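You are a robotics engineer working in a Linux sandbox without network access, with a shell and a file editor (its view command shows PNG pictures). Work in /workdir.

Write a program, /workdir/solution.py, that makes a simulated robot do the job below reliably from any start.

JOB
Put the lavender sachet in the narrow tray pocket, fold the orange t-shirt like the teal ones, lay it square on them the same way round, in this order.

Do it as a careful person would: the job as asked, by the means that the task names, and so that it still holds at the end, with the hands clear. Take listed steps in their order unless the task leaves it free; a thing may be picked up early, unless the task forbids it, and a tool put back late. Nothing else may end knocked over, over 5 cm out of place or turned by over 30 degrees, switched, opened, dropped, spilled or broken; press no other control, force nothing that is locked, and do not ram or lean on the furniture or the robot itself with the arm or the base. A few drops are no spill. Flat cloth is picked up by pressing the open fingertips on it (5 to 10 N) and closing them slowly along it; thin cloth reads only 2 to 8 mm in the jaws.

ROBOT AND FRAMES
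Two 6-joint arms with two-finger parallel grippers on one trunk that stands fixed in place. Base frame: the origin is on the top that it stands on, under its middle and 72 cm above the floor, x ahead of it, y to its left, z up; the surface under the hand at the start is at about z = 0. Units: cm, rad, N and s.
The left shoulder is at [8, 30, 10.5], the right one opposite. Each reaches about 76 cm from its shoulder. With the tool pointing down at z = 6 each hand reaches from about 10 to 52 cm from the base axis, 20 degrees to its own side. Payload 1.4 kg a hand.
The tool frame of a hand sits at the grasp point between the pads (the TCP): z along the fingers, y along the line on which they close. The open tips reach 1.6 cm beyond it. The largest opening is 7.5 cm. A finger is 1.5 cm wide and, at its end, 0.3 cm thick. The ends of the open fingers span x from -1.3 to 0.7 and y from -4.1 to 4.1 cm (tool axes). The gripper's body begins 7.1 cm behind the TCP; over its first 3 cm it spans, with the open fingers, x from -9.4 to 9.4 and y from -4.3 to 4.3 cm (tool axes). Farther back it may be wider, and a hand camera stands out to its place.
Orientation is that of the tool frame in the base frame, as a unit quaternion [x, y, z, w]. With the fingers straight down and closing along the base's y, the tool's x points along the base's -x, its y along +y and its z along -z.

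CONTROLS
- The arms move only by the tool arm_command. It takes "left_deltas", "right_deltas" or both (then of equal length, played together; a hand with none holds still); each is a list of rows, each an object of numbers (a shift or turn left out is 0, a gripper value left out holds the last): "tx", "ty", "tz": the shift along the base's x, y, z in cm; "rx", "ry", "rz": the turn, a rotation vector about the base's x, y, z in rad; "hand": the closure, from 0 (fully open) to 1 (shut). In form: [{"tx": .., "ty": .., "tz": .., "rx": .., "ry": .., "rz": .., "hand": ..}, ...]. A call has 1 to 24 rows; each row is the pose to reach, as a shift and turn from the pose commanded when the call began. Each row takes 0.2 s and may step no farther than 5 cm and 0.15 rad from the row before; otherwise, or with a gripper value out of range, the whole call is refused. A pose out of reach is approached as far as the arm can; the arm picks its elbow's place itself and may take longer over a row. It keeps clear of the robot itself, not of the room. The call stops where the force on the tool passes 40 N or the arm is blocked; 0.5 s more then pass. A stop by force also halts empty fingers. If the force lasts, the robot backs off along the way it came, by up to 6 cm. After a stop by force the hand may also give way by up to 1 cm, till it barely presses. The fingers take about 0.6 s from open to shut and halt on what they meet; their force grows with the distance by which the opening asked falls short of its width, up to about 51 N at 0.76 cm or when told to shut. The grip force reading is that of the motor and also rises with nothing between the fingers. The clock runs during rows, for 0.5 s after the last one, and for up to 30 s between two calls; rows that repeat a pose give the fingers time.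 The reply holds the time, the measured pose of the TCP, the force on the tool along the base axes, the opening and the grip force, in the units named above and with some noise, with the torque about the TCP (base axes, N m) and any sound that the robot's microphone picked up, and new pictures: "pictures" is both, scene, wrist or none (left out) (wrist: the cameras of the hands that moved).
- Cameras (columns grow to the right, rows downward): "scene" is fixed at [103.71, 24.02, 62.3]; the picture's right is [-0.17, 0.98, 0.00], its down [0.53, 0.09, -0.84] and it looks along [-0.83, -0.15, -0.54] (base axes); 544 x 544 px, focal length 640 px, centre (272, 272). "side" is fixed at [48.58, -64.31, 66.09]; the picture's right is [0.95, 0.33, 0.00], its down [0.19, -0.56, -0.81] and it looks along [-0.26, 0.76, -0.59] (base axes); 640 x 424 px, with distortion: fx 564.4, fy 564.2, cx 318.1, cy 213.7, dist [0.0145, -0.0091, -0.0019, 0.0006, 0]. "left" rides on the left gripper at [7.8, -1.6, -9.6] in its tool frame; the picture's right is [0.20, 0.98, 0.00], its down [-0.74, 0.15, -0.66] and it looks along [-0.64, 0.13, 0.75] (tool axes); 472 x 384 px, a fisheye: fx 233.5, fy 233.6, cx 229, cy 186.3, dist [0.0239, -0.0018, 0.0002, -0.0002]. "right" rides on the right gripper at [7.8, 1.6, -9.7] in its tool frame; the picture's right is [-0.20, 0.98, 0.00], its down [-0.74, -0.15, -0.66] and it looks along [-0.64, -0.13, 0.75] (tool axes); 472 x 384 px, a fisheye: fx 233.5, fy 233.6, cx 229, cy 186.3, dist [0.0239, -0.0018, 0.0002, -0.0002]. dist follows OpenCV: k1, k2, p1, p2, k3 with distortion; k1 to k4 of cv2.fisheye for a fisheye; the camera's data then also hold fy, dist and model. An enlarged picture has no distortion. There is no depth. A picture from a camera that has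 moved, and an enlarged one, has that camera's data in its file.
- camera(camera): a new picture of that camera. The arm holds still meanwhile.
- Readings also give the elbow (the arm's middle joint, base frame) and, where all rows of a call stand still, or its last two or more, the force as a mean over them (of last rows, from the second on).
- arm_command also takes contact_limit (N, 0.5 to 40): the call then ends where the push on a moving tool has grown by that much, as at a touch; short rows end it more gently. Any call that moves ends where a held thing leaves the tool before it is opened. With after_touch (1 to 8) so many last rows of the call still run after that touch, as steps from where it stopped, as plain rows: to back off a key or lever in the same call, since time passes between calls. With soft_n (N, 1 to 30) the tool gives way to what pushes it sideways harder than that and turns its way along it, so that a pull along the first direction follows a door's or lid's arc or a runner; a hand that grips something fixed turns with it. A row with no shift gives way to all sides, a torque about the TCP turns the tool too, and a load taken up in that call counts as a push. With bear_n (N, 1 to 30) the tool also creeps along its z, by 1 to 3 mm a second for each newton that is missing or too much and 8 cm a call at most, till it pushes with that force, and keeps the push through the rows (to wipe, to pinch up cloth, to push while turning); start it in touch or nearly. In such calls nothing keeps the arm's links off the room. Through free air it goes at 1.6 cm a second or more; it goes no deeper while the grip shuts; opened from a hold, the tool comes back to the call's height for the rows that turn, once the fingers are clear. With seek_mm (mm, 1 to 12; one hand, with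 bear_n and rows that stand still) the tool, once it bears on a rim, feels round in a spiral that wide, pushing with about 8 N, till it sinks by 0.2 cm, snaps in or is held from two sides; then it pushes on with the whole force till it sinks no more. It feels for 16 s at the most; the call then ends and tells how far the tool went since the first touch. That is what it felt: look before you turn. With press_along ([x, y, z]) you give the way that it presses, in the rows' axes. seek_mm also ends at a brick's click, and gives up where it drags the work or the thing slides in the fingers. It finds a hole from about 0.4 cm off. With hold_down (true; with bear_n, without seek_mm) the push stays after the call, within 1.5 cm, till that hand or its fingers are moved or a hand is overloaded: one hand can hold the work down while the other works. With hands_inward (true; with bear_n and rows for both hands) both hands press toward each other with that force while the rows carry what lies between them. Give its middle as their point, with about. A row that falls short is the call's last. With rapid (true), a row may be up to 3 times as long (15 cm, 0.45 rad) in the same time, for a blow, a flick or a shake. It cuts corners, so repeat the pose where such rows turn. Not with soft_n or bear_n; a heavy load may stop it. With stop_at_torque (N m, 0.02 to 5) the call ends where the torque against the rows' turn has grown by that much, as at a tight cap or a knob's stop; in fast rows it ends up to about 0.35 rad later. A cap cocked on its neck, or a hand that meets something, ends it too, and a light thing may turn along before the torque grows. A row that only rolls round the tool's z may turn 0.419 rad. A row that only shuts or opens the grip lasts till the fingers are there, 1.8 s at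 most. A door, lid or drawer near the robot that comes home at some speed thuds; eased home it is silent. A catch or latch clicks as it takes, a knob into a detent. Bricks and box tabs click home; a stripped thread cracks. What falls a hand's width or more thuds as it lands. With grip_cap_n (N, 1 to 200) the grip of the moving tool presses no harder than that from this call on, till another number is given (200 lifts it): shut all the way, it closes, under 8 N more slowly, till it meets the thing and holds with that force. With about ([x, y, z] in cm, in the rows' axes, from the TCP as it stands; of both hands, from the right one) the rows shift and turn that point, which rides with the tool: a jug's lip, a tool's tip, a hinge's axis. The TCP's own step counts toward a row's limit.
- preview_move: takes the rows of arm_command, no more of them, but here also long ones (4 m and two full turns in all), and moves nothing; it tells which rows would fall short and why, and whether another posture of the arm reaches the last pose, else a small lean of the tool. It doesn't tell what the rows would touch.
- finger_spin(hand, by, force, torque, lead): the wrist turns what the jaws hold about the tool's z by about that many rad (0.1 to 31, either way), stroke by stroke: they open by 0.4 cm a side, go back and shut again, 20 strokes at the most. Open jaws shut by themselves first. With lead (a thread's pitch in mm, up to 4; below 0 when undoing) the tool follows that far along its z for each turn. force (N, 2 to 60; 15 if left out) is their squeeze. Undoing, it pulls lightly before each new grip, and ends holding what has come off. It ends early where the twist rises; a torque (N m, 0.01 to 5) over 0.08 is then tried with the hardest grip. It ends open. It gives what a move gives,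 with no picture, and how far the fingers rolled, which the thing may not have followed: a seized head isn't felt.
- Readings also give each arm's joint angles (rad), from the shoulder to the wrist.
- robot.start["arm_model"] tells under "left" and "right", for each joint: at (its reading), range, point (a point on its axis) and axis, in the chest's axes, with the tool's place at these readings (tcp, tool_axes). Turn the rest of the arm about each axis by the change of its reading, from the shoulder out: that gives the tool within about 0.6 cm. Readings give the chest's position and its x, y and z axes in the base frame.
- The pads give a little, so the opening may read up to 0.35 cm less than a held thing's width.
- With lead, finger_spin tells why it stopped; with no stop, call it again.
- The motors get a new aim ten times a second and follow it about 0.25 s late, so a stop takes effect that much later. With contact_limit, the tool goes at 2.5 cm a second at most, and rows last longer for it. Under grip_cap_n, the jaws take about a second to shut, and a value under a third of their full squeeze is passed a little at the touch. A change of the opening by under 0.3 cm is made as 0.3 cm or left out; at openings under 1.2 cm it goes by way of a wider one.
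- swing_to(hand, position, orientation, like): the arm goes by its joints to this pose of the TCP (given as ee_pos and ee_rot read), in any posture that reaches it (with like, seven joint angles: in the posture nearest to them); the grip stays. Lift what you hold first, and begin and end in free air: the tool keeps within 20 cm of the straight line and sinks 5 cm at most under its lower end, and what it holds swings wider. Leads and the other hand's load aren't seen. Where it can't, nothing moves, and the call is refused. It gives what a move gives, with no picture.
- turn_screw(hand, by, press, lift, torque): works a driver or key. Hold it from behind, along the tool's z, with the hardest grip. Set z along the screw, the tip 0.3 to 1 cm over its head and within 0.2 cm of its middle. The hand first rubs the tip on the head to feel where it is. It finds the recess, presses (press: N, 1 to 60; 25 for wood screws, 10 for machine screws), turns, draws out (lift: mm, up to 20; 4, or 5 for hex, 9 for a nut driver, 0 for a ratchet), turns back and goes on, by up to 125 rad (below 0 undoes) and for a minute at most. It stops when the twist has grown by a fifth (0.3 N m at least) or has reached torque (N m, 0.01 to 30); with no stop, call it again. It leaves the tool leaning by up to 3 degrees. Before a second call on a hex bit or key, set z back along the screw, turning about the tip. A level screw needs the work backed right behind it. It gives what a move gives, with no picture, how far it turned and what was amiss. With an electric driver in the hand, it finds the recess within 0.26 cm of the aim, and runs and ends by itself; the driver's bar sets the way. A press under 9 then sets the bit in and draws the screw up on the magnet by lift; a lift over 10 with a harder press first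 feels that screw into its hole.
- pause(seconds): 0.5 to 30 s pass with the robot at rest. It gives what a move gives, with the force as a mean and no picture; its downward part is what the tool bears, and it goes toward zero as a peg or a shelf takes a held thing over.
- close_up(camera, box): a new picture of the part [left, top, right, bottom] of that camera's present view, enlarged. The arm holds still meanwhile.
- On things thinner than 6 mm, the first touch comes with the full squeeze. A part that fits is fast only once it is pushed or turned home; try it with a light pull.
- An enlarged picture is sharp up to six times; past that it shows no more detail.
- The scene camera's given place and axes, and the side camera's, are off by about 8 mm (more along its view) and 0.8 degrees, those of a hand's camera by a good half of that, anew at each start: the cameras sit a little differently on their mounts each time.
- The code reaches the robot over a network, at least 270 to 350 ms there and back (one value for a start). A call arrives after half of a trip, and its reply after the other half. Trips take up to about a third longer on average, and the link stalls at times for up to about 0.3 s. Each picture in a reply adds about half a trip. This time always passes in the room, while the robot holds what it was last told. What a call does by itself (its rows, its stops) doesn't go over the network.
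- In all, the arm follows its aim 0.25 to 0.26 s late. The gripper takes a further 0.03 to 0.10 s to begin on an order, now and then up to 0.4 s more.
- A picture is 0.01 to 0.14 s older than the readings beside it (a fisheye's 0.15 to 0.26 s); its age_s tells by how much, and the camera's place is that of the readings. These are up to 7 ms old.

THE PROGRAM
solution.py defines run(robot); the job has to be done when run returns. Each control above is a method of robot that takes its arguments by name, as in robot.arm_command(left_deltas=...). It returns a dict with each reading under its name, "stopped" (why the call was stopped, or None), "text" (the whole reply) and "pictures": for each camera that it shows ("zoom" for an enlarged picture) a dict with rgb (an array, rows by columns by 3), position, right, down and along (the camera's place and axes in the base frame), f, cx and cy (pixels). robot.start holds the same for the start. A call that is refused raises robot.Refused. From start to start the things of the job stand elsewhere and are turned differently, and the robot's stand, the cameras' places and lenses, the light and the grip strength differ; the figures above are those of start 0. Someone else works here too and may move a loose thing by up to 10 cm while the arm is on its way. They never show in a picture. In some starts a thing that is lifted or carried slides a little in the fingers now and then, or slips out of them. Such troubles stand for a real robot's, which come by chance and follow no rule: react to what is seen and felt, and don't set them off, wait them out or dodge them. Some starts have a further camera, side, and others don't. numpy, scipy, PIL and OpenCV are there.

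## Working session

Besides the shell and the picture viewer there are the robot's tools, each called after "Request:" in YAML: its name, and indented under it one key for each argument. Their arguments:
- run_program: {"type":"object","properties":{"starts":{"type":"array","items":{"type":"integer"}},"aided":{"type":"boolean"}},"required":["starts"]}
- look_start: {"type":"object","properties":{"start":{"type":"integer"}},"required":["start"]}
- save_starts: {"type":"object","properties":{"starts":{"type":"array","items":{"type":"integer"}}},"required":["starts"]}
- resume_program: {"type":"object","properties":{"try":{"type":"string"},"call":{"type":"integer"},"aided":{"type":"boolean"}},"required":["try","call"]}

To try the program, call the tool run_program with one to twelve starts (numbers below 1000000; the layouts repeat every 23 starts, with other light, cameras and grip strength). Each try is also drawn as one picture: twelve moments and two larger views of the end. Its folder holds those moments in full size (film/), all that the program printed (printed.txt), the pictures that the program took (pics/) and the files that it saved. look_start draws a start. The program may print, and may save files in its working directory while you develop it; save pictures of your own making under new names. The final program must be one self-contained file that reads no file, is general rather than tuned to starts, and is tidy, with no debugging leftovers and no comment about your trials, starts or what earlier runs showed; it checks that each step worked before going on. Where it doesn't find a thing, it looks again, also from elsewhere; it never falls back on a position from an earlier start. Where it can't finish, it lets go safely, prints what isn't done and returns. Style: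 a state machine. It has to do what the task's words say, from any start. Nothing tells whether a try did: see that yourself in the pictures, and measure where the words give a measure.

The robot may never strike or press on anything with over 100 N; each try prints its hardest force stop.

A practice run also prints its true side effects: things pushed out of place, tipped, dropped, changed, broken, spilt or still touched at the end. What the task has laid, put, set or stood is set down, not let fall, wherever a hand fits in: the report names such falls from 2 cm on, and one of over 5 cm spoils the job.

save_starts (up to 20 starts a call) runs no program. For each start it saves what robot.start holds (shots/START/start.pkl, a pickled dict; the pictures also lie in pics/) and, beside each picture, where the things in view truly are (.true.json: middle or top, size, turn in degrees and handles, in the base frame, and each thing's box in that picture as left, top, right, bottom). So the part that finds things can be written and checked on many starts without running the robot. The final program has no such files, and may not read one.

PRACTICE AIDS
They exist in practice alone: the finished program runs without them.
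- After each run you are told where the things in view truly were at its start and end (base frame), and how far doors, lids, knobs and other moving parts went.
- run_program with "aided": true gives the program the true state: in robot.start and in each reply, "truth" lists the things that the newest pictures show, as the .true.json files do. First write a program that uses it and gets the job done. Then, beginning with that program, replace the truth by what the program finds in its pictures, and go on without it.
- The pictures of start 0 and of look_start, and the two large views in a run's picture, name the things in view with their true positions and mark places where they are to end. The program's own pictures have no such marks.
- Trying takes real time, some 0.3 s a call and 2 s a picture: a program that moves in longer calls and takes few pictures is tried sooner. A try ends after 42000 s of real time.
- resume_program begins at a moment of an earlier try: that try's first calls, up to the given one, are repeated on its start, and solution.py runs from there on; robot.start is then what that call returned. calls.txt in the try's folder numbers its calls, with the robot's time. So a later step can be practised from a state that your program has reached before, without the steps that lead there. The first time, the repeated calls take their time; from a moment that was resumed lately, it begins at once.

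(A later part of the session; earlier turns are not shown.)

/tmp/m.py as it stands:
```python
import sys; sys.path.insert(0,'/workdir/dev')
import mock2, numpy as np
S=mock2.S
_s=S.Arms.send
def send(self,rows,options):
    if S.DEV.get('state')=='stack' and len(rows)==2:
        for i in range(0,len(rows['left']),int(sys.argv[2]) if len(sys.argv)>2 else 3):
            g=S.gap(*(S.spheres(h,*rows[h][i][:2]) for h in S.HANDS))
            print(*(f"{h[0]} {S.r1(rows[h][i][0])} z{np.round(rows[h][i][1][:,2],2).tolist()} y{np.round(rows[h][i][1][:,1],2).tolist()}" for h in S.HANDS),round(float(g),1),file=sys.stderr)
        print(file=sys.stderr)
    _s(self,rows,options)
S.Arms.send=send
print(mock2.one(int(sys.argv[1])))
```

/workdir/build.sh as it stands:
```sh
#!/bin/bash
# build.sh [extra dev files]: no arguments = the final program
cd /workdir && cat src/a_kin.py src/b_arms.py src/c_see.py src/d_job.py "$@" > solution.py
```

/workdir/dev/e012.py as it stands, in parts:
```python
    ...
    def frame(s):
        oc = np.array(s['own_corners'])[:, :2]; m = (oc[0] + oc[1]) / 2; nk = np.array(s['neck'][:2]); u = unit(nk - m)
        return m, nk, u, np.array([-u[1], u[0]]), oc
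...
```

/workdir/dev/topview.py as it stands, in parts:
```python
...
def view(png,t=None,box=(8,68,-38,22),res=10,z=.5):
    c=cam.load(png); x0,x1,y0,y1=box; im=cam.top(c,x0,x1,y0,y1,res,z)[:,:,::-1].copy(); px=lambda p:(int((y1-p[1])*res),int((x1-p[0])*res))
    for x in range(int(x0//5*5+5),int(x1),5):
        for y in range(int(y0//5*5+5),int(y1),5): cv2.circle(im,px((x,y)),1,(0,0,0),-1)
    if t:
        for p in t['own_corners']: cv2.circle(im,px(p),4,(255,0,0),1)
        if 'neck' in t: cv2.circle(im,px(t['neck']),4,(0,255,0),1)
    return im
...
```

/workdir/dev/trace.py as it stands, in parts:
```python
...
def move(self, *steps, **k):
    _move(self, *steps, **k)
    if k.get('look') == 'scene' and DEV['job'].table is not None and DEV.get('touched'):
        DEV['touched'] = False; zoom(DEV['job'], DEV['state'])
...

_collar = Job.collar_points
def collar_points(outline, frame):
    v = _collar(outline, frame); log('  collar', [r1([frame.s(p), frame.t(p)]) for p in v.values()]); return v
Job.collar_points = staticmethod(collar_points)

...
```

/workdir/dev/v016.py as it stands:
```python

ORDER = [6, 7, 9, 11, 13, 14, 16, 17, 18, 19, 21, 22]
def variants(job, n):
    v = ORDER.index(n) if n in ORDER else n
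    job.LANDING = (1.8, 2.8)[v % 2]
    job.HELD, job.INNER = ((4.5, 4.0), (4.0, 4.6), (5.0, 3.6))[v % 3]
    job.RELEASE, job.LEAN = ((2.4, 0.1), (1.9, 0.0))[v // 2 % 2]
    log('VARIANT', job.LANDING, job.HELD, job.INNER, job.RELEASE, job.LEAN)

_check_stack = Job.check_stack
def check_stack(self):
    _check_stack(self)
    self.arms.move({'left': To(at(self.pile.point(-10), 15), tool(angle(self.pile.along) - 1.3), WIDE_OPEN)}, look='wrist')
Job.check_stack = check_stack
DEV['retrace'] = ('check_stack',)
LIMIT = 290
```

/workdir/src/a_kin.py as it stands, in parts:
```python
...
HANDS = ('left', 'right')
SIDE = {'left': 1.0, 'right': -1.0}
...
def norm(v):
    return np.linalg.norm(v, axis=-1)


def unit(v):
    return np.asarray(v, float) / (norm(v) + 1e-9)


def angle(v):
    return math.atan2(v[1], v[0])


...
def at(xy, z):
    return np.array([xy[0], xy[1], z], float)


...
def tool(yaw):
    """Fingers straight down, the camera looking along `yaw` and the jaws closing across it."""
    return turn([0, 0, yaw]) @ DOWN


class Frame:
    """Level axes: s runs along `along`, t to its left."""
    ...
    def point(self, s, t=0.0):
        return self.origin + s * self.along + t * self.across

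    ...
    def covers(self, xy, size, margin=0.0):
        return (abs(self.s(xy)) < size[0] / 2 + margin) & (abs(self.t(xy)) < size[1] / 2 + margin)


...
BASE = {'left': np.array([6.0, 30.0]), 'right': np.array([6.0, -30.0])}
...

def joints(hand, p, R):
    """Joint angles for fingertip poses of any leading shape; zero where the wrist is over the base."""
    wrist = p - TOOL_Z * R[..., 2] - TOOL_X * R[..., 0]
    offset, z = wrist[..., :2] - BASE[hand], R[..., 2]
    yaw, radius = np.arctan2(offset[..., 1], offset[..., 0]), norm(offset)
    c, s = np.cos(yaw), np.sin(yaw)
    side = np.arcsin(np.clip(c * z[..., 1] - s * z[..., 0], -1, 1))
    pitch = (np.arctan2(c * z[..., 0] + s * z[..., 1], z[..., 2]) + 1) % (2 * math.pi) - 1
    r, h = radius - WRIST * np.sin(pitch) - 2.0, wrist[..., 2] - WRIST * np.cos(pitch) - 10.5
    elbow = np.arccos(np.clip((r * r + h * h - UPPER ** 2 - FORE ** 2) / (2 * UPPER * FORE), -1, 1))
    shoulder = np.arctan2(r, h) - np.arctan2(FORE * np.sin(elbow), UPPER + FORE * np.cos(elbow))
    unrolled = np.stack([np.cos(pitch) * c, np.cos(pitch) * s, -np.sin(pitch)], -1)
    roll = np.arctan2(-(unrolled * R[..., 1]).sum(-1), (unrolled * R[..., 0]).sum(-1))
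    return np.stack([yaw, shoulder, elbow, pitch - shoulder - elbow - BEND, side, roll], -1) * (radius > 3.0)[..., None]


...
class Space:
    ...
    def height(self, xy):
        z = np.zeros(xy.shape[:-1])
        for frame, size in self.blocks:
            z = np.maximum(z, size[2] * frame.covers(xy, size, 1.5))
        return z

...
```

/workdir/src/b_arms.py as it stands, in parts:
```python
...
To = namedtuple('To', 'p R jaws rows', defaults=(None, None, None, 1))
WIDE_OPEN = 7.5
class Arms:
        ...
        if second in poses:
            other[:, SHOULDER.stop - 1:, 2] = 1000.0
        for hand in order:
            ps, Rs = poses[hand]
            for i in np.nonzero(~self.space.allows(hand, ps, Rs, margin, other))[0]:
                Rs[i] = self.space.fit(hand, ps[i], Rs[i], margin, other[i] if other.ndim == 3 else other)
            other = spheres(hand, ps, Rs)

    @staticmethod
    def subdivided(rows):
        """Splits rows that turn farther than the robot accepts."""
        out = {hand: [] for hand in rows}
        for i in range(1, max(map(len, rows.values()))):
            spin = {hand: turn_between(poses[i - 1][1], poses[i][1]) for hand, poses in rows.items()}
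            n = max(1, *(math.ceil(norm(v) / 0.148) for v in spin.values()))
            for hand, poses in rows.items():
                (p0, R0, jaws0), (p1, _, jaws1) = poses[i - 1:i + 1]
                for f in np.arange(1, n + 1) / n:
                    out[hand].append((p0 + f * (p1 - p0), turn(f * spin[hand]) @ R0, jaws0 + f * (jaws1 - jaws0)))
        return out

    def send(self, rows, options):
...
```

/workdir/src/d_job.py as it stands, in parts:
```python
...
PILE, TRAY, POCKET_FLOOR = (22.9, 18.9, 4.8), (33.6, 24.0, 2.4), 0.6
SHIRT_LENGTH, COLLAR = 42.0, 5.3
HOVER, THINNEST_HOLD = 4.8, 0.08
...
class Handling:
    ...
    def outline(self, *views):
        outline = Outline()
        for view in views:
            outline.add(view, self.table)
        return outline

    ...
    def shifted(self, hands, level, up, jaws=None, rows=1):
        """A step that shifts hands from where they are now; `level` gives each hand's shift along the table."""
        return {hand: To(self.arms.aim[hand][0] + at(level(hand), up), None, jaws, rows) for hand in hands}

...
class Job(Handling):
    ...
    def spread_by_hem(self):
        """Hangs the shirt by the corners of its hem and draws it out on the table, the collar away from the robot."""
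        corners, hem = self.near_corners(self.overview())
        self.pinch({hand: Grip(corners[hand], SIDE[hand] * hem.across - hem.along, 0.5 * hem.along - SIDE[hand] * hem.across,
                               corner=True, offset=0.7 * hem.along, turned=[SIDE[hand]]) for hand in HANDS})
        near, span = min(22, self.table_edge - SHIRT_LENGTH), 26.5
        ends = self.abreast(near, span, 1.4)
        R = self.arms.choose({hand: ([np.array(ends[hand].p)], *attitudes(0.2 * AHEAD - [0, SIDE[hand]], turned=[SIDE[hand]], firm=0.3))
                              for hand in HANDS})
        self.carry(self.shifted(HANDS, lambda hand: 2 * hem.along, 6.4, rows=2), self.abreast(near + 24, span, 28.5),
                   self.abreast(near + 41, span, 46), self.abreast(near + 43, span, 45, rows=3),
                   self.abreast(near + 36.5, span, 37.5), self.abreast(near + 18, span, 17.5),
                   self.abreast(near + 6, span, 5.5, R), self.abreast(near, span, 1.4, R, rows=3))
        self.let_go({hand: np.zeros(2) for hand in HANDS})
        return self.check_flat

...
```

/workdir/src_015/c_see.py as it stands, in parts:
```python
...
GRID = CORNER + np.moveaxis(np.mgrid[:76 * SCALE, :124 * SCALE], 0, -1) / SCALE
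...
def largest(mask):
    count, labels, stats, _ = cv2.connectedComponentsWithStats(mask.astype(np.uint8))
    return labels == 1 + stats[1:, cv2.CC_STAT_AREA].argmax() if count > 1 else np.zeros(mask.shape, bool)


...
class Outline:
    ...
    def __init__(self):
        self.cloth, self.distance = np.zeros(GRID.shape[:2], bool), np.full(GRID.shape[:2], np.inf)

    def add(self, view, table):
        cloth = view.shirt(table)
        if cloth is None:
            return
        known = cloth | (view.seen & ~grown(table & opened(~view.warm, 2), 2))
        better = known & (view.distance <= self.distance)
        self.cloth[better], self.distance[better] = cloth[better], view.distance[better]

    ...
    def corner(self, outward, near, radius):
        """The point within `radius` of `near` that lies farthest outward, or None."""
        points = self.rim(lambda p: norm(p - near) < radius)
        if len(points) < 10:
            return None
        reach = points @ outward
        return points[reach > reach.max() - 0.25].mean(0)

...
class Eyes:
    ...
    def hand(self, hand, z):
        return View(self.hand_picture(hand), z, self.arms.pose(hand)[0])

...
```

View /tmp/a.png

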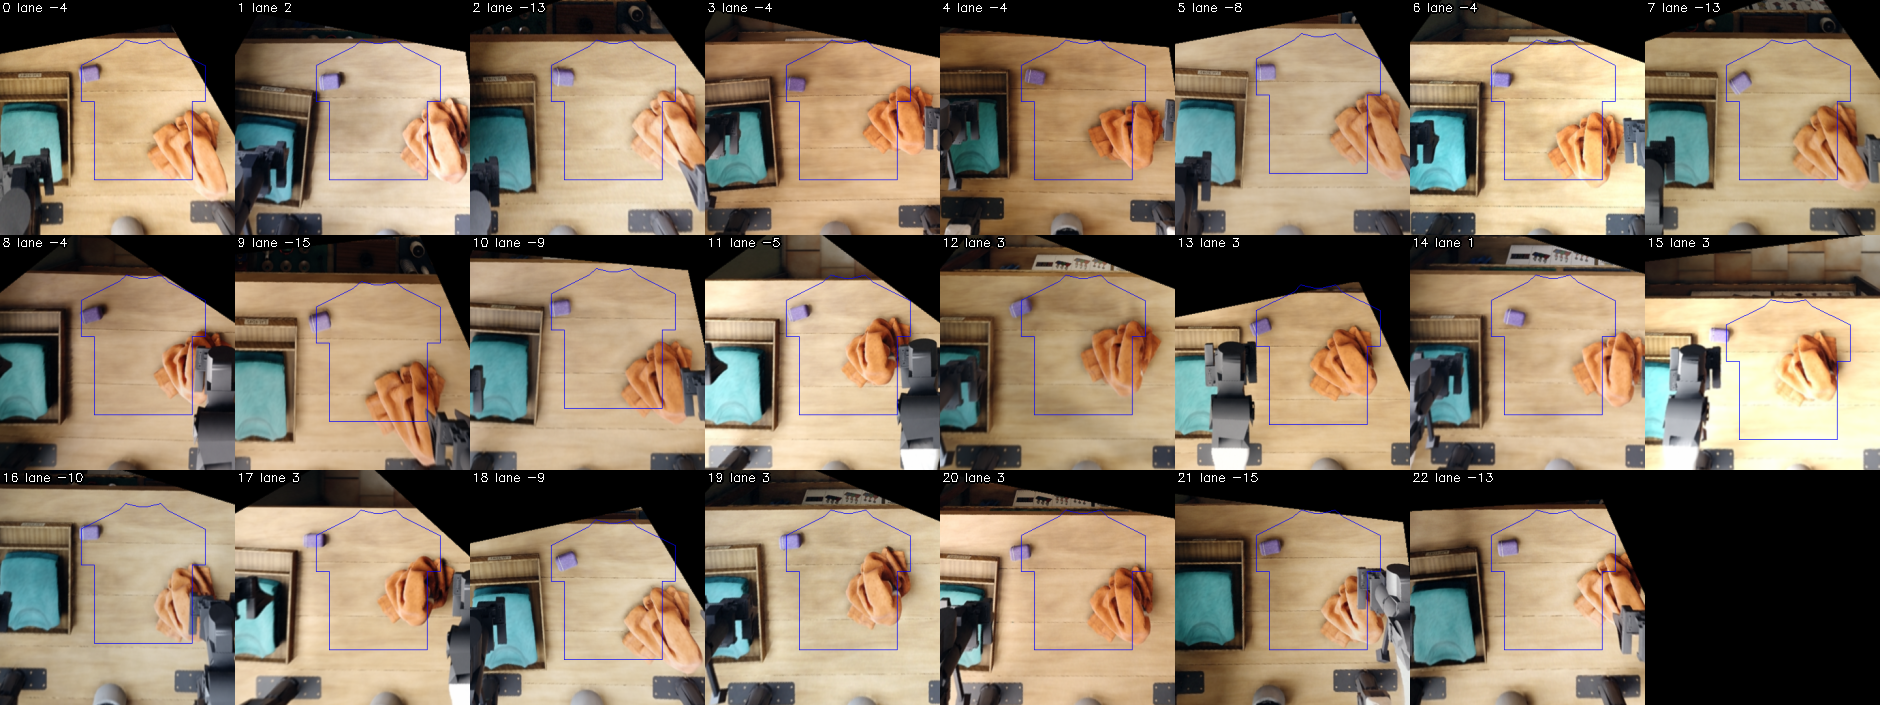

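```bash
cd /workdir; python - <<'EOF'
def sub(f,a,b,n=1):
    s=open(f).read(); assert s.count(a)>=1,(f,a); open(f,'w').write(s.replace(a,b,n))
A,B,C,D=(f'src/{x}.py' for x in('a_kin','b_arms','c_see','d_job'))
sub(C,"""        self.cloth, self.distance = np.zeros(GRID.shape[:2], bool), np.full(GRID.shape[:2], np.inf)
""","""        self.cloth, self.seen = np.zeros((2, *GRID.shape[:2]), bool)
        self.distance = np.full(GRID.shape[:2], np.inf)
""")
sub(C,"""        better = known &""","""        self.seen |= view.seen
        better = known &""")
sub(D,'''    @staticmethod
    def collar_points(outline, frame):
        """The two points of the collar, which reach farthest along the frame."""
        far = frame.s(GRID[largest(outline.cloth)]).max()
        points = {hand: outline.corner(frame.along, frame.point(far - 1, SIDE[hand] * COLLAR), 4.5) for hand in HANDS}
''','''    def collar_points(self, outline, frame):
        """The two points of the collar, which reach farthest along the frame. A hand looks if they may be out of sight."""
        def far_end():
            return Frame(frame.point(frame.s(GRID[largest(outline.cloth)]).max() - 1), frame.along)

        if not outline.seen[far_end().covers(GRID, (3.5, 15))].all():
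            self.arms.move({'left': To(at(far_end().origin, 7), tool(angle(frame.along)), WIDE_OPEN)}, look='wrist')
            outline.add(self.eyes.hand('left', 0.3), self.table)
        points = {hand: outline.corner(frame.along, far_end().point(0, SIDE[hand] * COLLAR), 4.5) for hand in HANDS}
''')
sub(D,"near, span = min(22, self.table_edge - SHIRT_LENGTH), 26.5","near, span = np.clip(self.table_edge - SHIRT_LENGTH - 0.7, 12.5, 21), 26.5")
sub(D,"SHIRT_LENGTH, COLLAR = 42.0, 5.3","SHIRT_LENGTH, COLLAR = 42.8, 5.3")
T='dev/trace.py'
sub(T,"""def collar_points(outline, frame):
    v = _collar(outline, frame);""","""def collar_points(self, outline, frame):
    v = _collar(self, outline, frame);""")
sub(T,"staticmethod(collar_points)","collar_points")
EOF
./build.sh dev/trace.py dev/v016.py; OMP_NUM_THREADS=1 python dev/mock2.py 2>&1 | cut -c1-330;  python /tmp/m.py 15 3 2>&1| tail -32
```

```text
0 sim 194 cpu 8 piled {} Done.
1 sim 194 cpu 8 piled {} Done.
2 sim 194 cpu 8 piled {} Done.
3 sim 205 cpu 8 piled {} Done.
4 sim 195 cpu 7 piled {} Done.
5 sim 194 cpu 7 piled {} Done.
6 sim 195 cpu 7 piled {} Done.
7 sim 194 cpu 7 piled {} Done.
8 sim 206 cpu 8 piled {} Done.
9 sim 292 cpu 12 half {} fold_in_half: the right hand cannot reach [ 14.8 -22.6  10. ] | time limit
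10 sim 195 cpu 7 piled {} Done.
11 sim 195 cpu 7 piled {} Done.
12 sim 196 cpu 7 piled {} Done.
13 sim 204 cpu 8 piled {} Done.
14 sim 195 cpu 6 piled {} Done.
15 sim 201 cpu 7 piled {} Done.
16 sim 195 cpu 5 piled {} Done.
17 sim 196 cpu 7 piled {} Done.
18 sim 194 cpu 7 piled {} Done.
19 sim 194 cpu 7 piled {} Done.
20 sim 195 cpu 7 piled {} Done.
21 sim 292 cpu 10 half {} fold_in_half: the right hand cannot reach [ 14.5 -24.4  10. ] | time limit
22 sim 193 cpu 7 piled {} Done.

l [15.7, 10.7, 4.4] z[0.0, -0.2, -0.98] y[-0.0, 0.98, -0.2] r [15.7, -4.7, 4.4] z[-0.0, 0.2, -0.98] y[-0.0, 0.98, 0.2] 3.3
l [15.7, 10.8, 1.3] z[0.0, -0.2, -0.98] y[-0.0, 0.98, -0.2] r [15.7, -5.0, 1.3] z[-0.0, 0.2, -0.98] y[-0.0, 0.98, 0.2] 3.8
l [15.7, 10.4, 0.2] z[0.0, -0.23, -0.97] y[-0.0, 0.97, -0.23] r [15.7, -4.6, 0.2] z[-0.0, 0.23, -0.97] y[-0.0, 0.97, 0.23] 4.3
l [15.7, 9.4, 0.1] z[0.0, -0.32, -0.95] y[-0.0, 0.95, -0.32] r [15.7, -3.6, 0.1] z[-0.0, 0.32, -0.95] y[-0.0, 0.95, 0.32] 5.8
l [15.7, 8.4, -0.2] z[0.0, -0.41, -0.91] y[-0.0, 0.91, -0.41] r [15.7, -2.6, -0.2] z[-0.0, 0.41, -0.91] y[-0.0, 0.91, 0.41] 6.0
l [15.7, 8.1, -0.2] z[0.0, -0.43, -0.9] y[-0.0, 0.9, -0.43] r [15.7, -2.3, -0.2] z[-0.0, 0.43, -0.9] y[-0.0, 0.9, 0.43] 5.5

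l [15.9, 8.2, 1.2] z[0.0, -0.43, -0.9] y[-0.0, 0.9, -0.43] r [15.9, -2.4, 1.2] z[-0.0, 0.43, -0.9] y[-0.0, 0.9, 0.43] 5.7
l [17.6, 8.4, 5.8] z[0.0, -0.43, -0.9] y[-0.0, 0.9, -0.43] r [17.6, -2.6, 5.8] z[-0.0, 0.43, -0.9] y[-0.0, 0.9, 0.43] 6.1

l [21.2, 8.4, 12.1] z[0.0, -0.43, -0.9] y[-0.0, 0.9, -0.43] r [21.2, -2.6, 12.1] z[-0.0, 0.43, -0.9] y[-0.0, 0.9, 0.43] 6.1
l [25.0, 8.4, 20.6] z[0.0, -0.43, -0.9] y[-0.0, 0.9, -0.43] r [25.0, -2.6, 20.6] z[-0.0, 0.43, -0.9] y[-0.0, 0.9, 0.43] 6.1
l [26.2, 17.3, 20.6] z[0.09, -0.36, -0.93] y[0.04, 0.93, -0.36] r [26.2, 6.3, 20.6] z[0.06, 0.59, -0.8] y[-0.04, 0.8, 0.59] 6.4
l [27.4, 26.2, 20.6] z[0.25, -0.3, -0.92] y[0.09, 0.95, -0.28] r [27.4, 15.2, 20.6] z[0.11, 0.73, -0.67] y[-0.08, 0.68, 0.73] 6.8
l [28.6, 35.1, 20.6] z[0.33, -0.2, -0.92] y[0.1, 0.98, -0.18] r [28.6, 24.1, 20.6] z[0.15, 0.84, -0.52] y[-0.13, 0.53, 0.83] 7.0
l [29.8, 44.0, 20.6] z[0.37, -0.13, -0.92] y[0.11, 0.99, -0.1] r [29.9, 33.0, 20.6] z[0.17, 0.92, -0.34] y[-0.19, 0.37, 0.91] 7.2
l [30.6, 49.9, 20.1] z[0.42, -0.1, -0.9] y[0.11, 0.99, -0.06] r [30.7, 38.9, 20.1] z[0.18, 0.96, -0.23] y[-0.23, 0.27, 0.93] 7.2
l [30.6, 49.9, 19.1] z[0.38, -0.13, -0.92] y[0.11, 0.99, -0.09] r [30.7, 38.9, 19.1] z[0.18, 0.95, -0.26] y[-0.22, 0.3, 0.93] 7.3

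l [30.1, 49.9, 17.1] z[0.33, -0.16, -0.93] y[0.1, 0.99, -0.14] r [30.2, 38.9, 17.1] z[0.17, 0.93, -0.31] y[-0.2, 0.34, 0.92] 6.7
l [27.0, 49.9, 12.7] z[0.21, -0.25, -0.95] y[0.07, 0.97, -0.24] r [27.0, 38.9, 12.7] z[0.12, 0.89, -0.43] y[-0.15, 0.45, 0.88] 4.2
l [23.3, 49.9, 9.2] z[0.1, -0.33, -0.94] y[0.04, 0.95, -0.32] r [23.4, 38.9, 9.2] z[0.01, 0.86, -0.51] y[-0.11, 0.5, 0.86] 1.8
l [21.3, 49.9, 6.8] z[0.04, -0.39, -0.92] y[0.01, 0.92, -0.39] r [21.4, 38.9, 6.8] z[-0.12, 0.86, -0.5] y[-0.08, 0.49, 0.87] 1.6
l [21.3, 49.9, 6.7] z[0.03, -0.4, -0.92] y[0.01, 0.92, -0.4] r [21.4, 38.9, 6.7] z[-0.12, 0.86, -0.5] y[-0.08, 0.49, 0.87] 1.6

l [21.3, 50.3, 6.8] z[0.04, -0.39, -0.92] y[0.01, 0.92, -0.39] r [21.4, 38.5, 6.8] z[-0.12, 0.86, -0.5] y[-0.08, 0.49, 0.87] 1.8
l [21.3, 51.4, 7.3] z[0.06, -0.36, -0.93] y[0.02, 0.93, -0.36] r [21.4, 37.4, 7.3] z[-0.12, 0.86, -0.5] y[-0.08, 0.49, 0.87] 2.6
l [21.3, 54.9, 7.3] z[0.08, -0.27, -0.96] y[0.05, 0.96, -0.26] r [21.4, 33.9, 7.3] z[-0.12, 0.86, -0.5] y[-0.08, 0.49, 0.87] 5.2
l [21.3, 57.1, 14.7] z[0.19, -0.04, -0.98] y[0.08, 1.0, -0.03] r [21.4, 31.7, 14.7] z[-0.12, 0.86, -0.5] y[-0.08, 0.49, 0.87] 8.9

15 sim 200 cpu 7 piled {} Done.
```

```bash
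cd /workdir; python - <<'EOF'
def sub(f,a,b,n=1):
    s=open(f).read(); assert s.count(a)>=1,(f,a); open(f,'w').write(s.replace(a,b,n))
A,B,C,D=(f'src/{x}.py' for x in('a_kin','b_arms','c_see','d_job'))
sub(A,'''def joints(hand, p, R):''','''def off_base(hand, p):
    """The position nearest p that is far enough from the arm's base, and from the trunk, for a hand at that height."""
    for centre, least in ((BASE[hand], min(10.5 + 0.35 * p[2], 14.0)), (np.zeros(2), 11.0)):
        p = at(centre + unit(p[:2] - centre) * max(norm(p[:2] - centre), least), p[2])
    return p


def joints(hand, p, R):''')
sub(D,"To(self.arms.aim[hand][0] + at(level(hand), up), None, jaws, rows) for hand in hands}","To(off_base(hand, self.arms.aim[hand][0] + at(level(hand), up)), None, jaws, rows) for hand in hands}")
EOF
./build.sh dev/trace.py dev/v016.py; OMP_NUM_THREADS=1 python dev/mock2.py 9 21 2 7 15 22 2>&1 | cut -c1-330; grep -A8 "STATE fold_in_half" /tmp/mock/start21/log.txt /tmp/mock/start15/log.txt -h | grep -v TRUTH | cut -c1-200
```

```text
9 sim 196 cpu 7 piled {} Done.
21 sim 196 cpu 7 piled {} Done.
2 sim 194 cpu 8 piled {} Done.
7 sim 194 cpu 8 piled {} Done.
15 sim 200 cpu 8 piled {} Done.
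22 sim 193 cpu 8 piled {} Done.
STATE fold_in_half
  collar [[42.4, 4.8], [42.4, -5.0]]
[151.5 real 0] n14 gap8.6 l cmd[55.5, -8.6, 4.8] at[55.5, -8.6, 4.8] Fz0 w4.8 r cmd[55.7, -23.8, 4.8] at[55.7, -23.8, 4.8] Fz0 w4.8 left/right
  GRIP left [55.8, -8.8] moved [-1.2, -0.0]  yaw -67 z [0.29, -0.66, -0.7]
  GRIP right [56.2, -23.6] moved [-0.9, -0.0]  yaw 68 z [0.18, 0.44, -0.88]
[155.0 real 0] n13 gap8.2 l cmd[54.3, -8.7, -0.9] at[54.3, -8.7, -0.9] Fz0 w0.3 r cmd[54.7, -23.8, -0.9] at[54.7, -23.8, -0.9] Fz0 w0.3 
[159.5 real 0] n18 gap8.2 l cmd[17.5, -9.0, 3.0] at[17.4, -9.0, 3.0] Fz0 w0.3 r cmd[17.6, -24.2, 3.0] at[17.6, -24.2, 3.0] Fz0 w0.3 
[161.8 real 0] n7 gap7.4 l cmd[14.3, -9.0, 10.0] at[14.3, -9.0, 10.0] Fz0 w2.8 r cmd[17.6, -22.1, 10.0] at[17.6, -22.1, 10.0] Fz0 w2.8 
STATE check_fold
--
STATE fold_in_half
  collar [[42.3, 4.8], [42.3, -4.6]]
[154.5 real 0] n12 gap5.1 l cmd[51.1, 10.7, 4.8] at[51.1, 10.7, 4.8] Fz0 w4.8 r cmd[51.1, -4.4, 4.8] at[51.1, -4.4, 4.8] Fz0 w4.8 left/right
  GRIP left [52.2, 10.6] moved [-0.4, -0.0]  yaw -67 z [0.19, -0.44, -0.88]
  GRIP right [52.4, -4.2] moved [-0.2, -0.0]  yaw 67 z [0.19, 0.44, -0.88]
[158.0 real 0] n13 gap5.1 l cmd[50.7, 10.7, -0.9] at[50.7, 10.7, -0.9] Fz0 w0.3 r cmd[50.9, -4.4, -0.9] at[50.9, -4.4, -0.9] Fz0 w0.3 
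[162.5 real 0] n18 gap2.0 l cmd[14.2, 10.6, 3.0] at[14.2, 10.6, 3.0] Fz0 w0.3 r cmd[14.2, -4.6, 3.0] at[14.2, -4.6, 3.0] Fz0 w0.3 
[164.8 real 0] n7 gap1.8 l cmd[11.1, 10.6, 10.0] at[11.1, 10.6, 10.0] Fz0 w2.8 r cmd[11.1, -4.6, 10.0] at[11.1, -4.6, 10.0] Fz0 w2.8 
STATE check_fold
```

```bash
cd /workdir; sed -i 's/^ORDER=.*/ORDER=[6,7,9,11,13,14,16,17,18,19,21,22]/' dev/vt2.py
```

```text
(no output)
```

Request:
run_program:
  starts: [6,7,9,11,13,14,16,17,18,19,21,22]
  aided: true

```text
start 6: the program ran to its end; ended at 225 s after 70 calls; force stops 0; side effects: none; picture: runs/016_start6/film.png
truly, at the start (base frame, cm): lavender sachet middle [50.8, 12.0, 1.1], turned 87.0 degrees; narrow tray pocket top [46.4, 30.0, 0.6], turned 89.0 degrees; orange t-shirt middle [30.8, -14.8, 3.2], its own corners (two of the hem, then the upper outer ends) [[38.7, -15.8, 0.1], [31.4, -15.2, 0.1], [27.8, -4.2, 0.1], [34.8, -23.3, 0.1]], the middle of its top edge [23.0, -11.0, 0.5], 20% lying open; folded teal t-shirt middle [30.0, 30.0, 3.7], turned 90.0 degrees; laundry tray middle [33.1, 30.2, 1.2], turned 89.0 degrees; folded teal t-shirt middle [29.8, 30.5, 1.6], turned 89.0 degrees
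truly, at the end (base frame, cm): lavender sachet middle [45.9, 30.0, 1.7], turned 86.0 degrees; narrow tray pocket top [46.4, 30.0, 0.6], turned 89.0 degrees; orange t-shirt middle [30.5, 29.7, 6.5], its own corners (two of the hem, then the upper outer ends) [[21.5, 26.3, 6.5], [23.2, 29.9, 5.9], [31.5, 37.2, 7.6], [33.2, 26.9, 5.8]], the middle of its top edge [20.0, 28.2, 5.7], 25% lying open; folded teal t-shirt middle [30.0, 30.0, 3.7], turned 90.0 degrees; folded teal t-shirt middle [29.8, 30.5, 1.6], turned 89.0 degrees; laundry tray middle [33.1, 30.2, 1.2], turned 89.0 degrees
Done.

start 7: the program ran to its end; ended at 106 s after 30 calls; force stops 0; side effects: none; picture: runs/016_start7/film.png
truly, at the start (base frame, cm): lavender sachet middle [48.4, 1.8, 1.1], turned 126.0 degrees; narrow tray pocket top [47.5, 20.7, 0.6], turned 89.0 degrees; orange t-shirt middle [31.1, -24.9, 3.2], its own corners (two of the hem, then the upper outer ends) [[38.8, -22.9, 0.1], [31.8, -25.1, 0.1], [24.3, -16.2, 0.1], [38.0, -31.3, 0.1]], the middle of its top edge [22.4, -24.3, 0.5], 20% lying open; folded teal t-shirt middle [31.2, 20.8, 3.7], turned 89.0 degrees; laundry tray middle [34.3, 20.9, 1.2], turned 89.0 degrees; folded teal t-shirt middle [30.9, 21.3, 1.6], turned 88.0 degrees
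truly, at the end (base frame, cm): lavender sachet middle [47.4, 20.4, 1.7], turned 87.0 degrees; narrow tray pocket top [47.5, 20.7, 0.6], turned 89.0 degrees; orange t-shirt middle [36.9, -13.6, 0.7], its own corners (two of the hem, then the upper outer ends) [[15.9, -29.5, 0.2], [16.2, 0.5, 0.2], [44.3, 2.6, 0.7], [48.1, -30.3, 0.1]], the middle of its top edge [55.6, -11.5, 0.2], 86% lying open; folded teal t-shirt middle [31.2, 20.8, 3.7], turned 89.0 degrees; folded teal t-shirt middle [30.9, 21.3, 1.6], turned 88.0 degrees; laundry tray middle [34.3, 20.9, 1.2], turned 89.0 degrees
spread_by_hem: the right hand cannot work at [ 16.3 -27.    4.8]
spread_by_hem: the right hand cannot work at [ 16.3 -27.    4.8]
spread_by_hem: the right hand cannot work at [ 16.3 -27.    4.8]
spread_by_hem: the right hand cannot work at [ 16.3 -27.    4.8]
spread_by_hem: the right hand cannot work at [ 16.3 -27.    4.8]
spread_by_hem: the right hand cannot work at [ 16.3 -27.    4.8]
spread_by_hem: the right hand cannot work at [ 16.3 -27.    4.8]
spread_by_hem: the right hand cannot work at [ 16.3 -27.    4.8]
spread_by_hem: the right hand cannot work at [ 16.3 -27.    4.8]
Not done: fold the t-shirt; lay it on the pile

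start 9: the program ran to its end; ended at 102 s after 31 calls; force stops 0; side effects: none; picture: runs/016_start9/film.png
truly, at the start (base frame, cm): lavender sachet middle [50.7, 0.3, 1.1], turned 107.0 degrees; narrow tray pocket top [47.2, 19.0, 0.6], turned 90.0 degrees; orange t-shirt middle [28.9, -26.2, 3.2], its own corners (two of the hem, then the upper outer ends) [[36.6, -27.9, 0.1], [29.4, -26.7, 0.1], [26.8, -15.4, 0.1], [32.1, -35.1, 0.1]], the middle of its top edge [21.4, -21.8, 0.5], 21% lying open; folded teal t-shirt middle [30.9, 18.8, 3.7], turned 90.0 degrees; laundry tray middle [34.0, 19.0, 1.2], turned 90.0 degrees; folded teal t-shirt middle [30.6, 19.2, 1.6], turned 89.0 degrees
truly, at the end (base frame, cm): lavender sachet middle [46.9, 19.0, 1.7], turned 84.0 degrees; narrow tray pocket top [47.2, 19.0, 0.6], turned 90.0 degrees; orange t-shirt middle [37.4, -14.6, 0.6], its own corners (two of the hem, then the upper outer ends) [[15.9, -30.0, 0.2], [17.0, -1.3, 0.2], [45.8, 0.4, 0.8], [47.2, -31.2, 0.1]], the middle of its top edge [51.8, -14.2, 0.1], 87% lying open; folded teal t-shirt middle [30.8, 18.8, 3.7], turned 90.0 degrees; folded teal t-shirt middle [30.6, 19.2, 1.6], turned 89.0 degrees; laundry tray middle [33.9, 19.0, 1.2], turned 90.0 degrees
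spread_by_hem: the right hand cannot work at [ 15.8 -28.1   4.8]
spread_by_hem: the right hand cannot work at [ 15.8 -28.1   4.8]
spread_by_hem: the right hand cannot work at [ 15.8 -28.1   4.8]
spread_by_hem: the right hand cannot work at [ 15.8 -28.1   4.8]
spread_by_hem: the right hand cannot work at [ 15.8 -28.1   4.8]
spread_by_hem: the right hand cannot work at [ 15.8 -28.1   4.8]
spread_by_hem: the right hand cannot work at [ 15.8 -28.1   4.8]
spread_by_hem: the right hand cannot work at [ 15.8 -28.1   4.8]
spread_by_hem: the right hand cannot work at [ 15.8 -28.1   4.8]
Not done: fold the t-shirt; lay it on the pile

start 11: the program ran to its end; ended at 242 s after 73 calls; force stops 0; side effects: none; picture: runs/016_start11/film.png
truly, at the start (base frame, cm): lavender sachet middle [51.2, 10.9, 1.1], turned 106.0 degrees; narrow tray pocket top [45.9, 29.4, 0.6], turned 89.0 degrees; orange t-shirt middle [39.3, -13.7, 3.2], its own corners (two of the hem, then the upper outer ends) [[47.2, -13.0, 0.1], [40.0, -14.1, 0.1], [34.0, -4.1, 0.1], [45.2, -21.2, 0.1]], the middle of its top edge [30.9, -11.8, 0.5], 20% lying open; folded teal t-shirt middle [29.5, 29.5, 3.7], turned 89.0 degrees; laundry tray middle [32.7, 29.7, 1.2], turned 89.0 degrees; folded teal t-shirt middle [29.3, 30.0, 1.6], turned 88.0 degrees
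truly, at the end (base frame, cm): lavender sachet middle [46.1, 30.2, 1.7], turned 89.0 degrees; narrow tray pocket top [45.9, 29.4, 0.6], turned 89.0 degrees; orange t-shirt middle [28.4, 30.0, 6.3], its own corners (two of the hem, then the upper outer ends) [[20.7, 26.1, 5.9], [22.6, 34.9, 6.3], [29.3, 35.0, 6.6], [27.9, 27.3, 5.7]], the middle of its top edge [17.7, 29.0, 4.4], 26% lying open; folded teal t-shirt middle [29.5, 29.5, 3.7], turned 89.0 degrees; folded teal t-shirt middle [29.3, 30.0, 1.6], turned 88.0 degrees; laundry tray middle [32.7, 29.7, 1.2], turned 89.0 degrees
stow_sachet: the sachet is no longer where it was seen
Not done: lay it on the pile

start 13: the program ran to its end; ended at 237 s after 70 calls; force stops 0; side effects: none; picture: runs/016_start13/film.png
truly, at the start (base frame, cm): lavender sachet middle [45.9, 20.6, 1.1], turned 111.0 degrees; narrow tray pocket top [42.3, 39.0, 0.6], turned 90.0 degrees; orange t-shirt middle [35.0, -5.0, 3.2], its own corners (two of the hem, then the upper outer ends) [[42.7, -2.9, 0.1], [35.7, -5.2, 0.1], [28.2, 3.7, 0.1], [41.9, -11.4, 0.1]], the middle of its top edge [26.3, -4.4, 0.5], 20% lying open; laundry tray middle [29.0, 39.0, 1.2], turned 90.0 degrees; folded teal t-shirt middle [25.9, 38.8, 3.7], turned 90.0 degrees; folded teal t-shirt middle [25.6, 39.2, 1.6], turned 89.0 degrees
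truly, at the end (base frame, cm): lavender sachet middle [42.2, 38.8, 1.7], turned 86.0 degrees; narrow tray pocket top [42.2, 39.0, 0.6], turned 90.0 degrees; orange t-shirt middle [25.2, 39.5, 6.4], its own corners (two of the hem, then the upper outer ends) [[18.0, 38.0, 5.8], [16.6, 40.1, 6.2], [26.0, 45.4, 6.4], [26.5, 35.3, 5.8]], the middle of its top edge [14.5, 38.2, 4.8], 25% lying open; folded teal t-shirt middle [25.8, 38.8, 3.7], turned 91.0 degrees; folded teal t-shirt middle [25.6, 39.2, 1.6], turned 89.0 degrees; laundry tray middle [29.0, 39.0, 1.2], turned 90.0 degrees
Done.

start 14: the program ran to its end; ended at 245 s after 71 calls; force stops 0; side effects: none; picture: runs/016_start14/film.png
truly, at the start (base frame, cm): lavender sachet middle [48.5, 13.9, 1.1], turned 78.0 degrees; narrow tray pocket top [45.1, 35.9, 0.6], turned 91.0 degrees; orange t-shirt middle [34.5, -16.4, 3.2], its own corners (two of the hem, then the upper outer ends) [[42.2, -18.3, 0.1], [35.1, -17.0, 0.1], [32.7, -5.5, 0.1], [37.5, -25.4, 0.1]], the middle of its top edge [27.2, -11.8, 0.5], 21% lying open; laundry tray middle [31.9, 35.7, 1.2], turned 91.0 degrees; folded teal t-shirt middle [28.7, 35.4, 3.7], turned 91.0 degrees; folded teal t-shirt middle [28.4, 35.7, 1.6], turned 90.0 degrees
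truly, at the end (base frame, cm): lavender sachet middle [45.2, 36.5, 1.7], turned 93.0 degrees; narrow tray pocket top [45.1, 35.9, 0.6], turned 91.0 degrees; orange t-shirt middle [27.9, 35.6, 6.4], its own corners (two of the hem, then the upper outer ends) [[19.4, 33.2, 5.6], [20.6, 35.9, 6.2], [29.4, 37.9, 7.2], [29.7, 32.8, 5.6]], the middle of its top edge [17.0, 35.4, 4.4], 26% lying open; folded teal t-shirt middle [28.7, 35.4, 3.7], turned 91.0 degrees; folded teal t-shirt middle [28.4, 35.7, 1.6], turned 90.0 degrees; laundry tray middle [31.9, 35.7, 1.2], turned 91.0 degrees
Done.

start 16: the program ran to its end; ended at 179 s after 53 calls; force stops 0; side effects: none; picture: runs/016_start16/film.png
truly, at the start (base frame, cm): lavender sachet middle [53.4, 6.6, 1.1], turned 94.0 degrees; narrow tray pocket top [52.3, 24.0, 0.6], turned 90.0 degrees; orange t-shirt middle [32.4, -23.5, 3.2], its own corners (two of the hem, then the upper outer ends) [[39.7, -20.4, 0.1], [33.2, -23.6, 0.1], [24.5, -15.8, 0.1], [40.2, -28.9, 0.1]], the middle of its top edge [23.8, -24.1, 0.5], 21% lying open; folded teal t-shirt middle [35.9, 23.8, 3.7], turned 90.0 degrees; folded teal t-shirt middle [35.6, 24.2, 1.6], turned 89.0 degrees; laundry tray middle [39.0, 24.0, 1.2], turned 90.0 degrees
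truly, at the end (base frame, cm): lavender sachet middle [54.1, -0.2, 2.0], turned 9.0 degrees; narrow tray pocket top [52.3, 24.0, 0.6], turned 90.0 degrees; orange t-shirt middle [32.4, -23.5, 3.2], its own corners (two of the hem, then the upper outer ends) [[39.7, -20.4, 0.1], [33.2, -23.6, 0.1], [24.5, -15.8, 0.1], [40.2, -28.9, 0.1]], the middle of its top edge [23.8, -24.1, 0.5], 21% lying open; folded teal t-shirt middle [35.9, 23.8, 3.7], turned 90.0 degrees; folded teal t-shirt middle [35.6, 24.2, 1.6], turned 89.0 degrees; laundry tray middle [39.0, 24.0, 1.2], turned 90.0 degrees
stow_sachet: the fingers missed the sachet
stow_sachet: the fingers missed the sachet
stow_sachet: the sachet is no longer where it was seen
stow_sachet: the fingers missed the sachet
stow_sachet: the fingers missed the sachet
stow_sachet: the fingers missed the sachet
stow_sachet: the fingers missed the sachet
stow_sachet: stopped in row 1 (left hand): the held thing left the tool; the commanded pose is now the measured one
stow_sachet: the fingers missed the sachet
stow_sachet: the fingers missed the sachet
Not done: put the sachet in the pocket; fold the t-shirt; lay it on the pile

start 17: the program ran to its end; ended at 231 s after 70 calls; force stops 0; side effects: none; picture: runs/016_start17/film.png
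truly, at the start (base frame, cm): lavender sachet middle [51.4, 21.4, 1.1], turned 90.0 degrees; narrow tray pocket top [45.1, 39.2, 0.6], turned 87.0 degrees; orange t-shirt middle [36.8, -9.8, 3.2], its own corners (two of the hem, then the upper outer ends) [[44.7, -10.4, 0.1], [37.4, -10.2, 0.1], [33.1, 0.6, 0.1], [41.2, -18.1, 0.1]], the middle of its top edge [28.8, -6.5, 0.5], 21% lying open; laundry tray middle [31.9, 39.8, 1.2], turned 87.0 degrees; folded teal t-shirt middle [28.8, 39.7, 3.7], turned 88.0 degrees; folded teal t-shirt middle [28.5, 40.3, 1.6], turned 87.0 degrees
truly, at the end (base frame, cm): lavender sachet middle [45.1, 38.9, 1.7], turned 87.0 degrees; narrow tray pocket top [45.1, 39.2, 0.6], turned 87.0 degrees; orange t-shirt middle [28.7, 39.3, 6.2], its own corners (two of the hem, then the upper outer ends) [[21.3, 36.6, 5.7], [21.5, 40.3, 6.0], [28.8, 45.9, 5.9], [30.2, 37.0, 5.3]], the middle of its top edge [17.0, 38.4, 4.9], 28% lying open; folded teal t-shirt middle [28.7, 39.6, 3.7], turned 89.0 degrees; folded teal t-shirt middle [28.5, 40.3, 1.6], turned 87.0 degrees; laundry tray middle [31.9, 39.8, 1.2], turned 87.0 degrees
Not done: lay it on the pile

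start 18: the program ran to its end; ended at 262 s after 78 calls; force stops 0; side effects: none; picture: runs/016_start18/film.png
truly, at the start (base frame, cm): lavender sachet middle [45.3, 6.3, 1.1], turned 111.0 degrees; narrow tray pocket top [42.7, 26.2, 0.6], turned 94.0 degrees; orange t-shirt middle [27.0, -21.6, 3.2], its own corners (two of the hem, then the upper outer ends) [[34.8, -20.1, 0.1], [27.7, -21.8, 0.1], [20.9, -12.4, 0.1], [33.4, -28.5, 0.1]], the middle of its top edge [18.4, -20.3, 0.5], 21% lying open; laundry tray middle [29.5, 25.4, 1.2], turned 94.0 degrees; folded teal t-shirt middle [26.4, 25.0, 3.7], turned 94.0 degrees; folded teal t-shirt middle [25.9, 25.1, 1.6], turned 93.0 degrees
truly, at the end (base frame, cm): lavender sachet middle [42.6, 27.1, 1.7], turned 91.0 degrees; narrow tray pocket top [42.7, 26.2, 0.6], turned 94.0 degrees; orange t-shirt middle [26.6, 24.8, 7.0], its own corners (two of the hem, then the upper outer ends) [[25.3, 25.3, 5.6], [27.6, 29.0, 5.5], [28.9, 29.7, 8.5], [27.2, 16.6, 8.3]], the middle of its top edge [22.8, 26.2, 4.9], 17% lying open; folded teal t-shirt middle [26.3, 25.0, 3.7], turned 94.0 degrees; folded teal t-shirt middle [25.9, 25.1, 1.6], turned 93.0 degrees; laundry tray middle [29.5, 25.4, 1.2], turned 94.0 degrees
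fold_in_half: a hand fell short
Not done: lay it on the pile

start 19: the program ran to its end; ended at 284 s after 86 calls; force stops 0; side effects: none; picture: runs/016_start19/film.png
truly, at the start (base frame, cm): lavender sachet middle [52.1, 20.6, 1.1], turned 96.0 degrees; narrow tray pocket top [47.1, 41.6, 0.6], turned 92.0 degrees; orange t-shirt middle [38.6, -5.7, 3.2], its own corners (two of the hem, then the upper outer ends) [[46.0, -2.8, 0.1], [39.4, -5.8, 0.1], [30.8, 2.1, 0.1], [46.2, -11.3, 0.1]], the middle of its top edge [29.9, -6.2, 0.5], 20% lying open; folded teal t-shirt middle [30.7, 40.7, 3.7], turned 93.0 degrees; laundry tray middle [33.8, 41.1, 1.2], turned 92.0 degrees; folded teal t-shirt middle [30.2, 40.9, 1.6], turned 92.0 degrees
truly, at the end (base frame, cm): lavender sachet middle [46.8, 41.6, 1.7], turned 92.0 degrees; narrow tray pocket top [47.1, 41.6, 0.6], turned 92.0 degrees; orange t-shirt middle [29.5, 40.1, 6.2], its own corners (two of the hem, then the upper outer ends) [[23.3, 34.4, 5.6], [24.6, 39.8, 6.3], [27.6, 45.3, 5.9], [31.1, 37.2, 5.6]], the middle of its top edge [18.5, 37.4, 3.3], 29% lying open; folded teal t-shirt middle [30.7, 40.7, 3.7], turned 93.0 degrees; folded teal t-shirt middle [30.2, 40.9, 1.6], turned 92.0 degrees; laundry tray middle [33.8, 41.1, 1.2], turned 92.0 degrees
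Not done: lay it on the pile

start 21: the program ran to its end; ended at 228 s after 71 calls; force stops 0; side effects: none; picture: runs/016_start21/film.png
truly, at the start (base frame, cm): lavender sachet middle [48.2, -0.9, 1.1], turned 100.0 degrees; narrow tray pocket top [47.3, 19.0, 0.6], turned 90.0 degrees; orange t-shirt middle [29.0, -26.8, 3.2], its own corners (two of the hem, then the upper outer ends) [[36.7, -25.0, 0.1], [29.7, -27.0, 0.1], [22.4, -17.9, 0.1], [35.7, -33.4, 0.1]], the middle of its top edge [20.3, -25.9, 0.5], 21% lying open; folded teal t-shirt middle [30.9, 18.8, 3.7], turned 90.0 degrees; laundry tray middle [34.0, 19.0, 1.2], turned 90.0 degrees; folded teal t-shirt middle [30.6, 19.2, 1.6], turned 89.0 degrees
truly, at the end (base frame, cm): lavender sachet middle [46.6, 19.0, 1.7], turned 94.0 degrees; narrow tray pocket top [47.1, 19.0, 0.6], turned 90.0 degrees; orange t-shirt middle [31.6, 17.8, 6.6], its own corners (two of the hem, then the upper outer ends) [[26.6, 15.0, 5.7], [24.3, 18.5, 6.4], [32.3, 18.0, 7.4], [33.5, 13.0, 6.4]], the middle of its top edge [20.1, 18.1, 4.9], 26% lying open; folded teal t-shirt middle [30.8, 18.8, 3.7], turned 90.0 degrees; folded teal t-shirt middle [30.5, 19.2, 1.6], turned 89.0 degrees; laundry tray middle [33.9, 19.0, 1.2], turned 90.0 degrees
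Done.

start 22: the program ran to its end; ended at 102 s after 29 calls; force stops 0; side effects: none; picture: runs/016_start22/film.png
truly, at the start (base frame, cm): lavender sachet middle [50.1, 0.7, 1.1], turned 96.0 degrees; narrow tray pocket top [45.2, 21.8, 0.6], turned 95.0 degrees; orange t-shirt middle [37.5, -30.7, 3.2], its own corners (two of the hem, then the upper outer ends) [[45.4, -30.0, 0.1], [38.2, -31.1, 0.1], [32.2, -21.1, 0.1], [43.3, -38.2, 0.1]], the middle of its top edge [29.1, -28.8, 0.5], 21% lying open; laundry tray middle [32.0, 20.7, 1.2], turned 95.0 degrees; folded teal t-shirt middle [28.9, 20.2, 3.7], turned 95.0 degrees; folded teal t-shirt middle [28.4, 20.2, 1.6], turned 94.0 degrees
truly, at the end (base frame, cm): lavender sachet middle [44.8, 22.7, 1.7], turned 92.0 degrees; narrow tray pocket top [45.2, 21.8, 0.6], turned 95.0 degrees; orange t-shirt middle [37.4, -13.8, 0.7], its own corners (two of the hem, then the upper outer ends) [[15.1, -28.3, 0.2], [17.1, 1.3, 0.2], [47.0, 1.6, 0.1], [45.3, -29.6, 0.1]], the middle of its top edge [53.9, -13.5, 0.2], 85% lying open; folded teal t-shirt middle [28.9, 20.2, 3.7], turned 95.0 degrees; folded teal t-shirt middle [28.4, 20.2, 1.6], turned 94.0 degrees; laundry tray middle [32.0, 20.7, 1.2], turned 95.0 degrees
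spread_by_hem: the right hand cannot work at [ 15.3 -27.9   4.8]
spread_by_hem: the right hand cannot work at [ 15.3 -27.9   4.8]
spread_by_hem: the right hand cannot work at [ 15.3 -27.9   4.8]
spread_by_hem: the right hand cannot work at [ 15.3 -27.9   4.8]
spread_by_hem: the right hand cannot work at [ 15.3 -27.9   4.8]
spread_by_hem: the right hand cannot work at [ 15.3 -27.9   4.8]
spread_by_hem: the right hand cannot work at [ 15.3 -27.9   4.8]
spread_by_hem: the right hand cannot work at [ 15.3 -27.9   4.8]
spread_by_hem: the right hand cannot work at [ 15.3 -27.9   4.8]
Not done: fold the t-shirt; lay it on the pile
```

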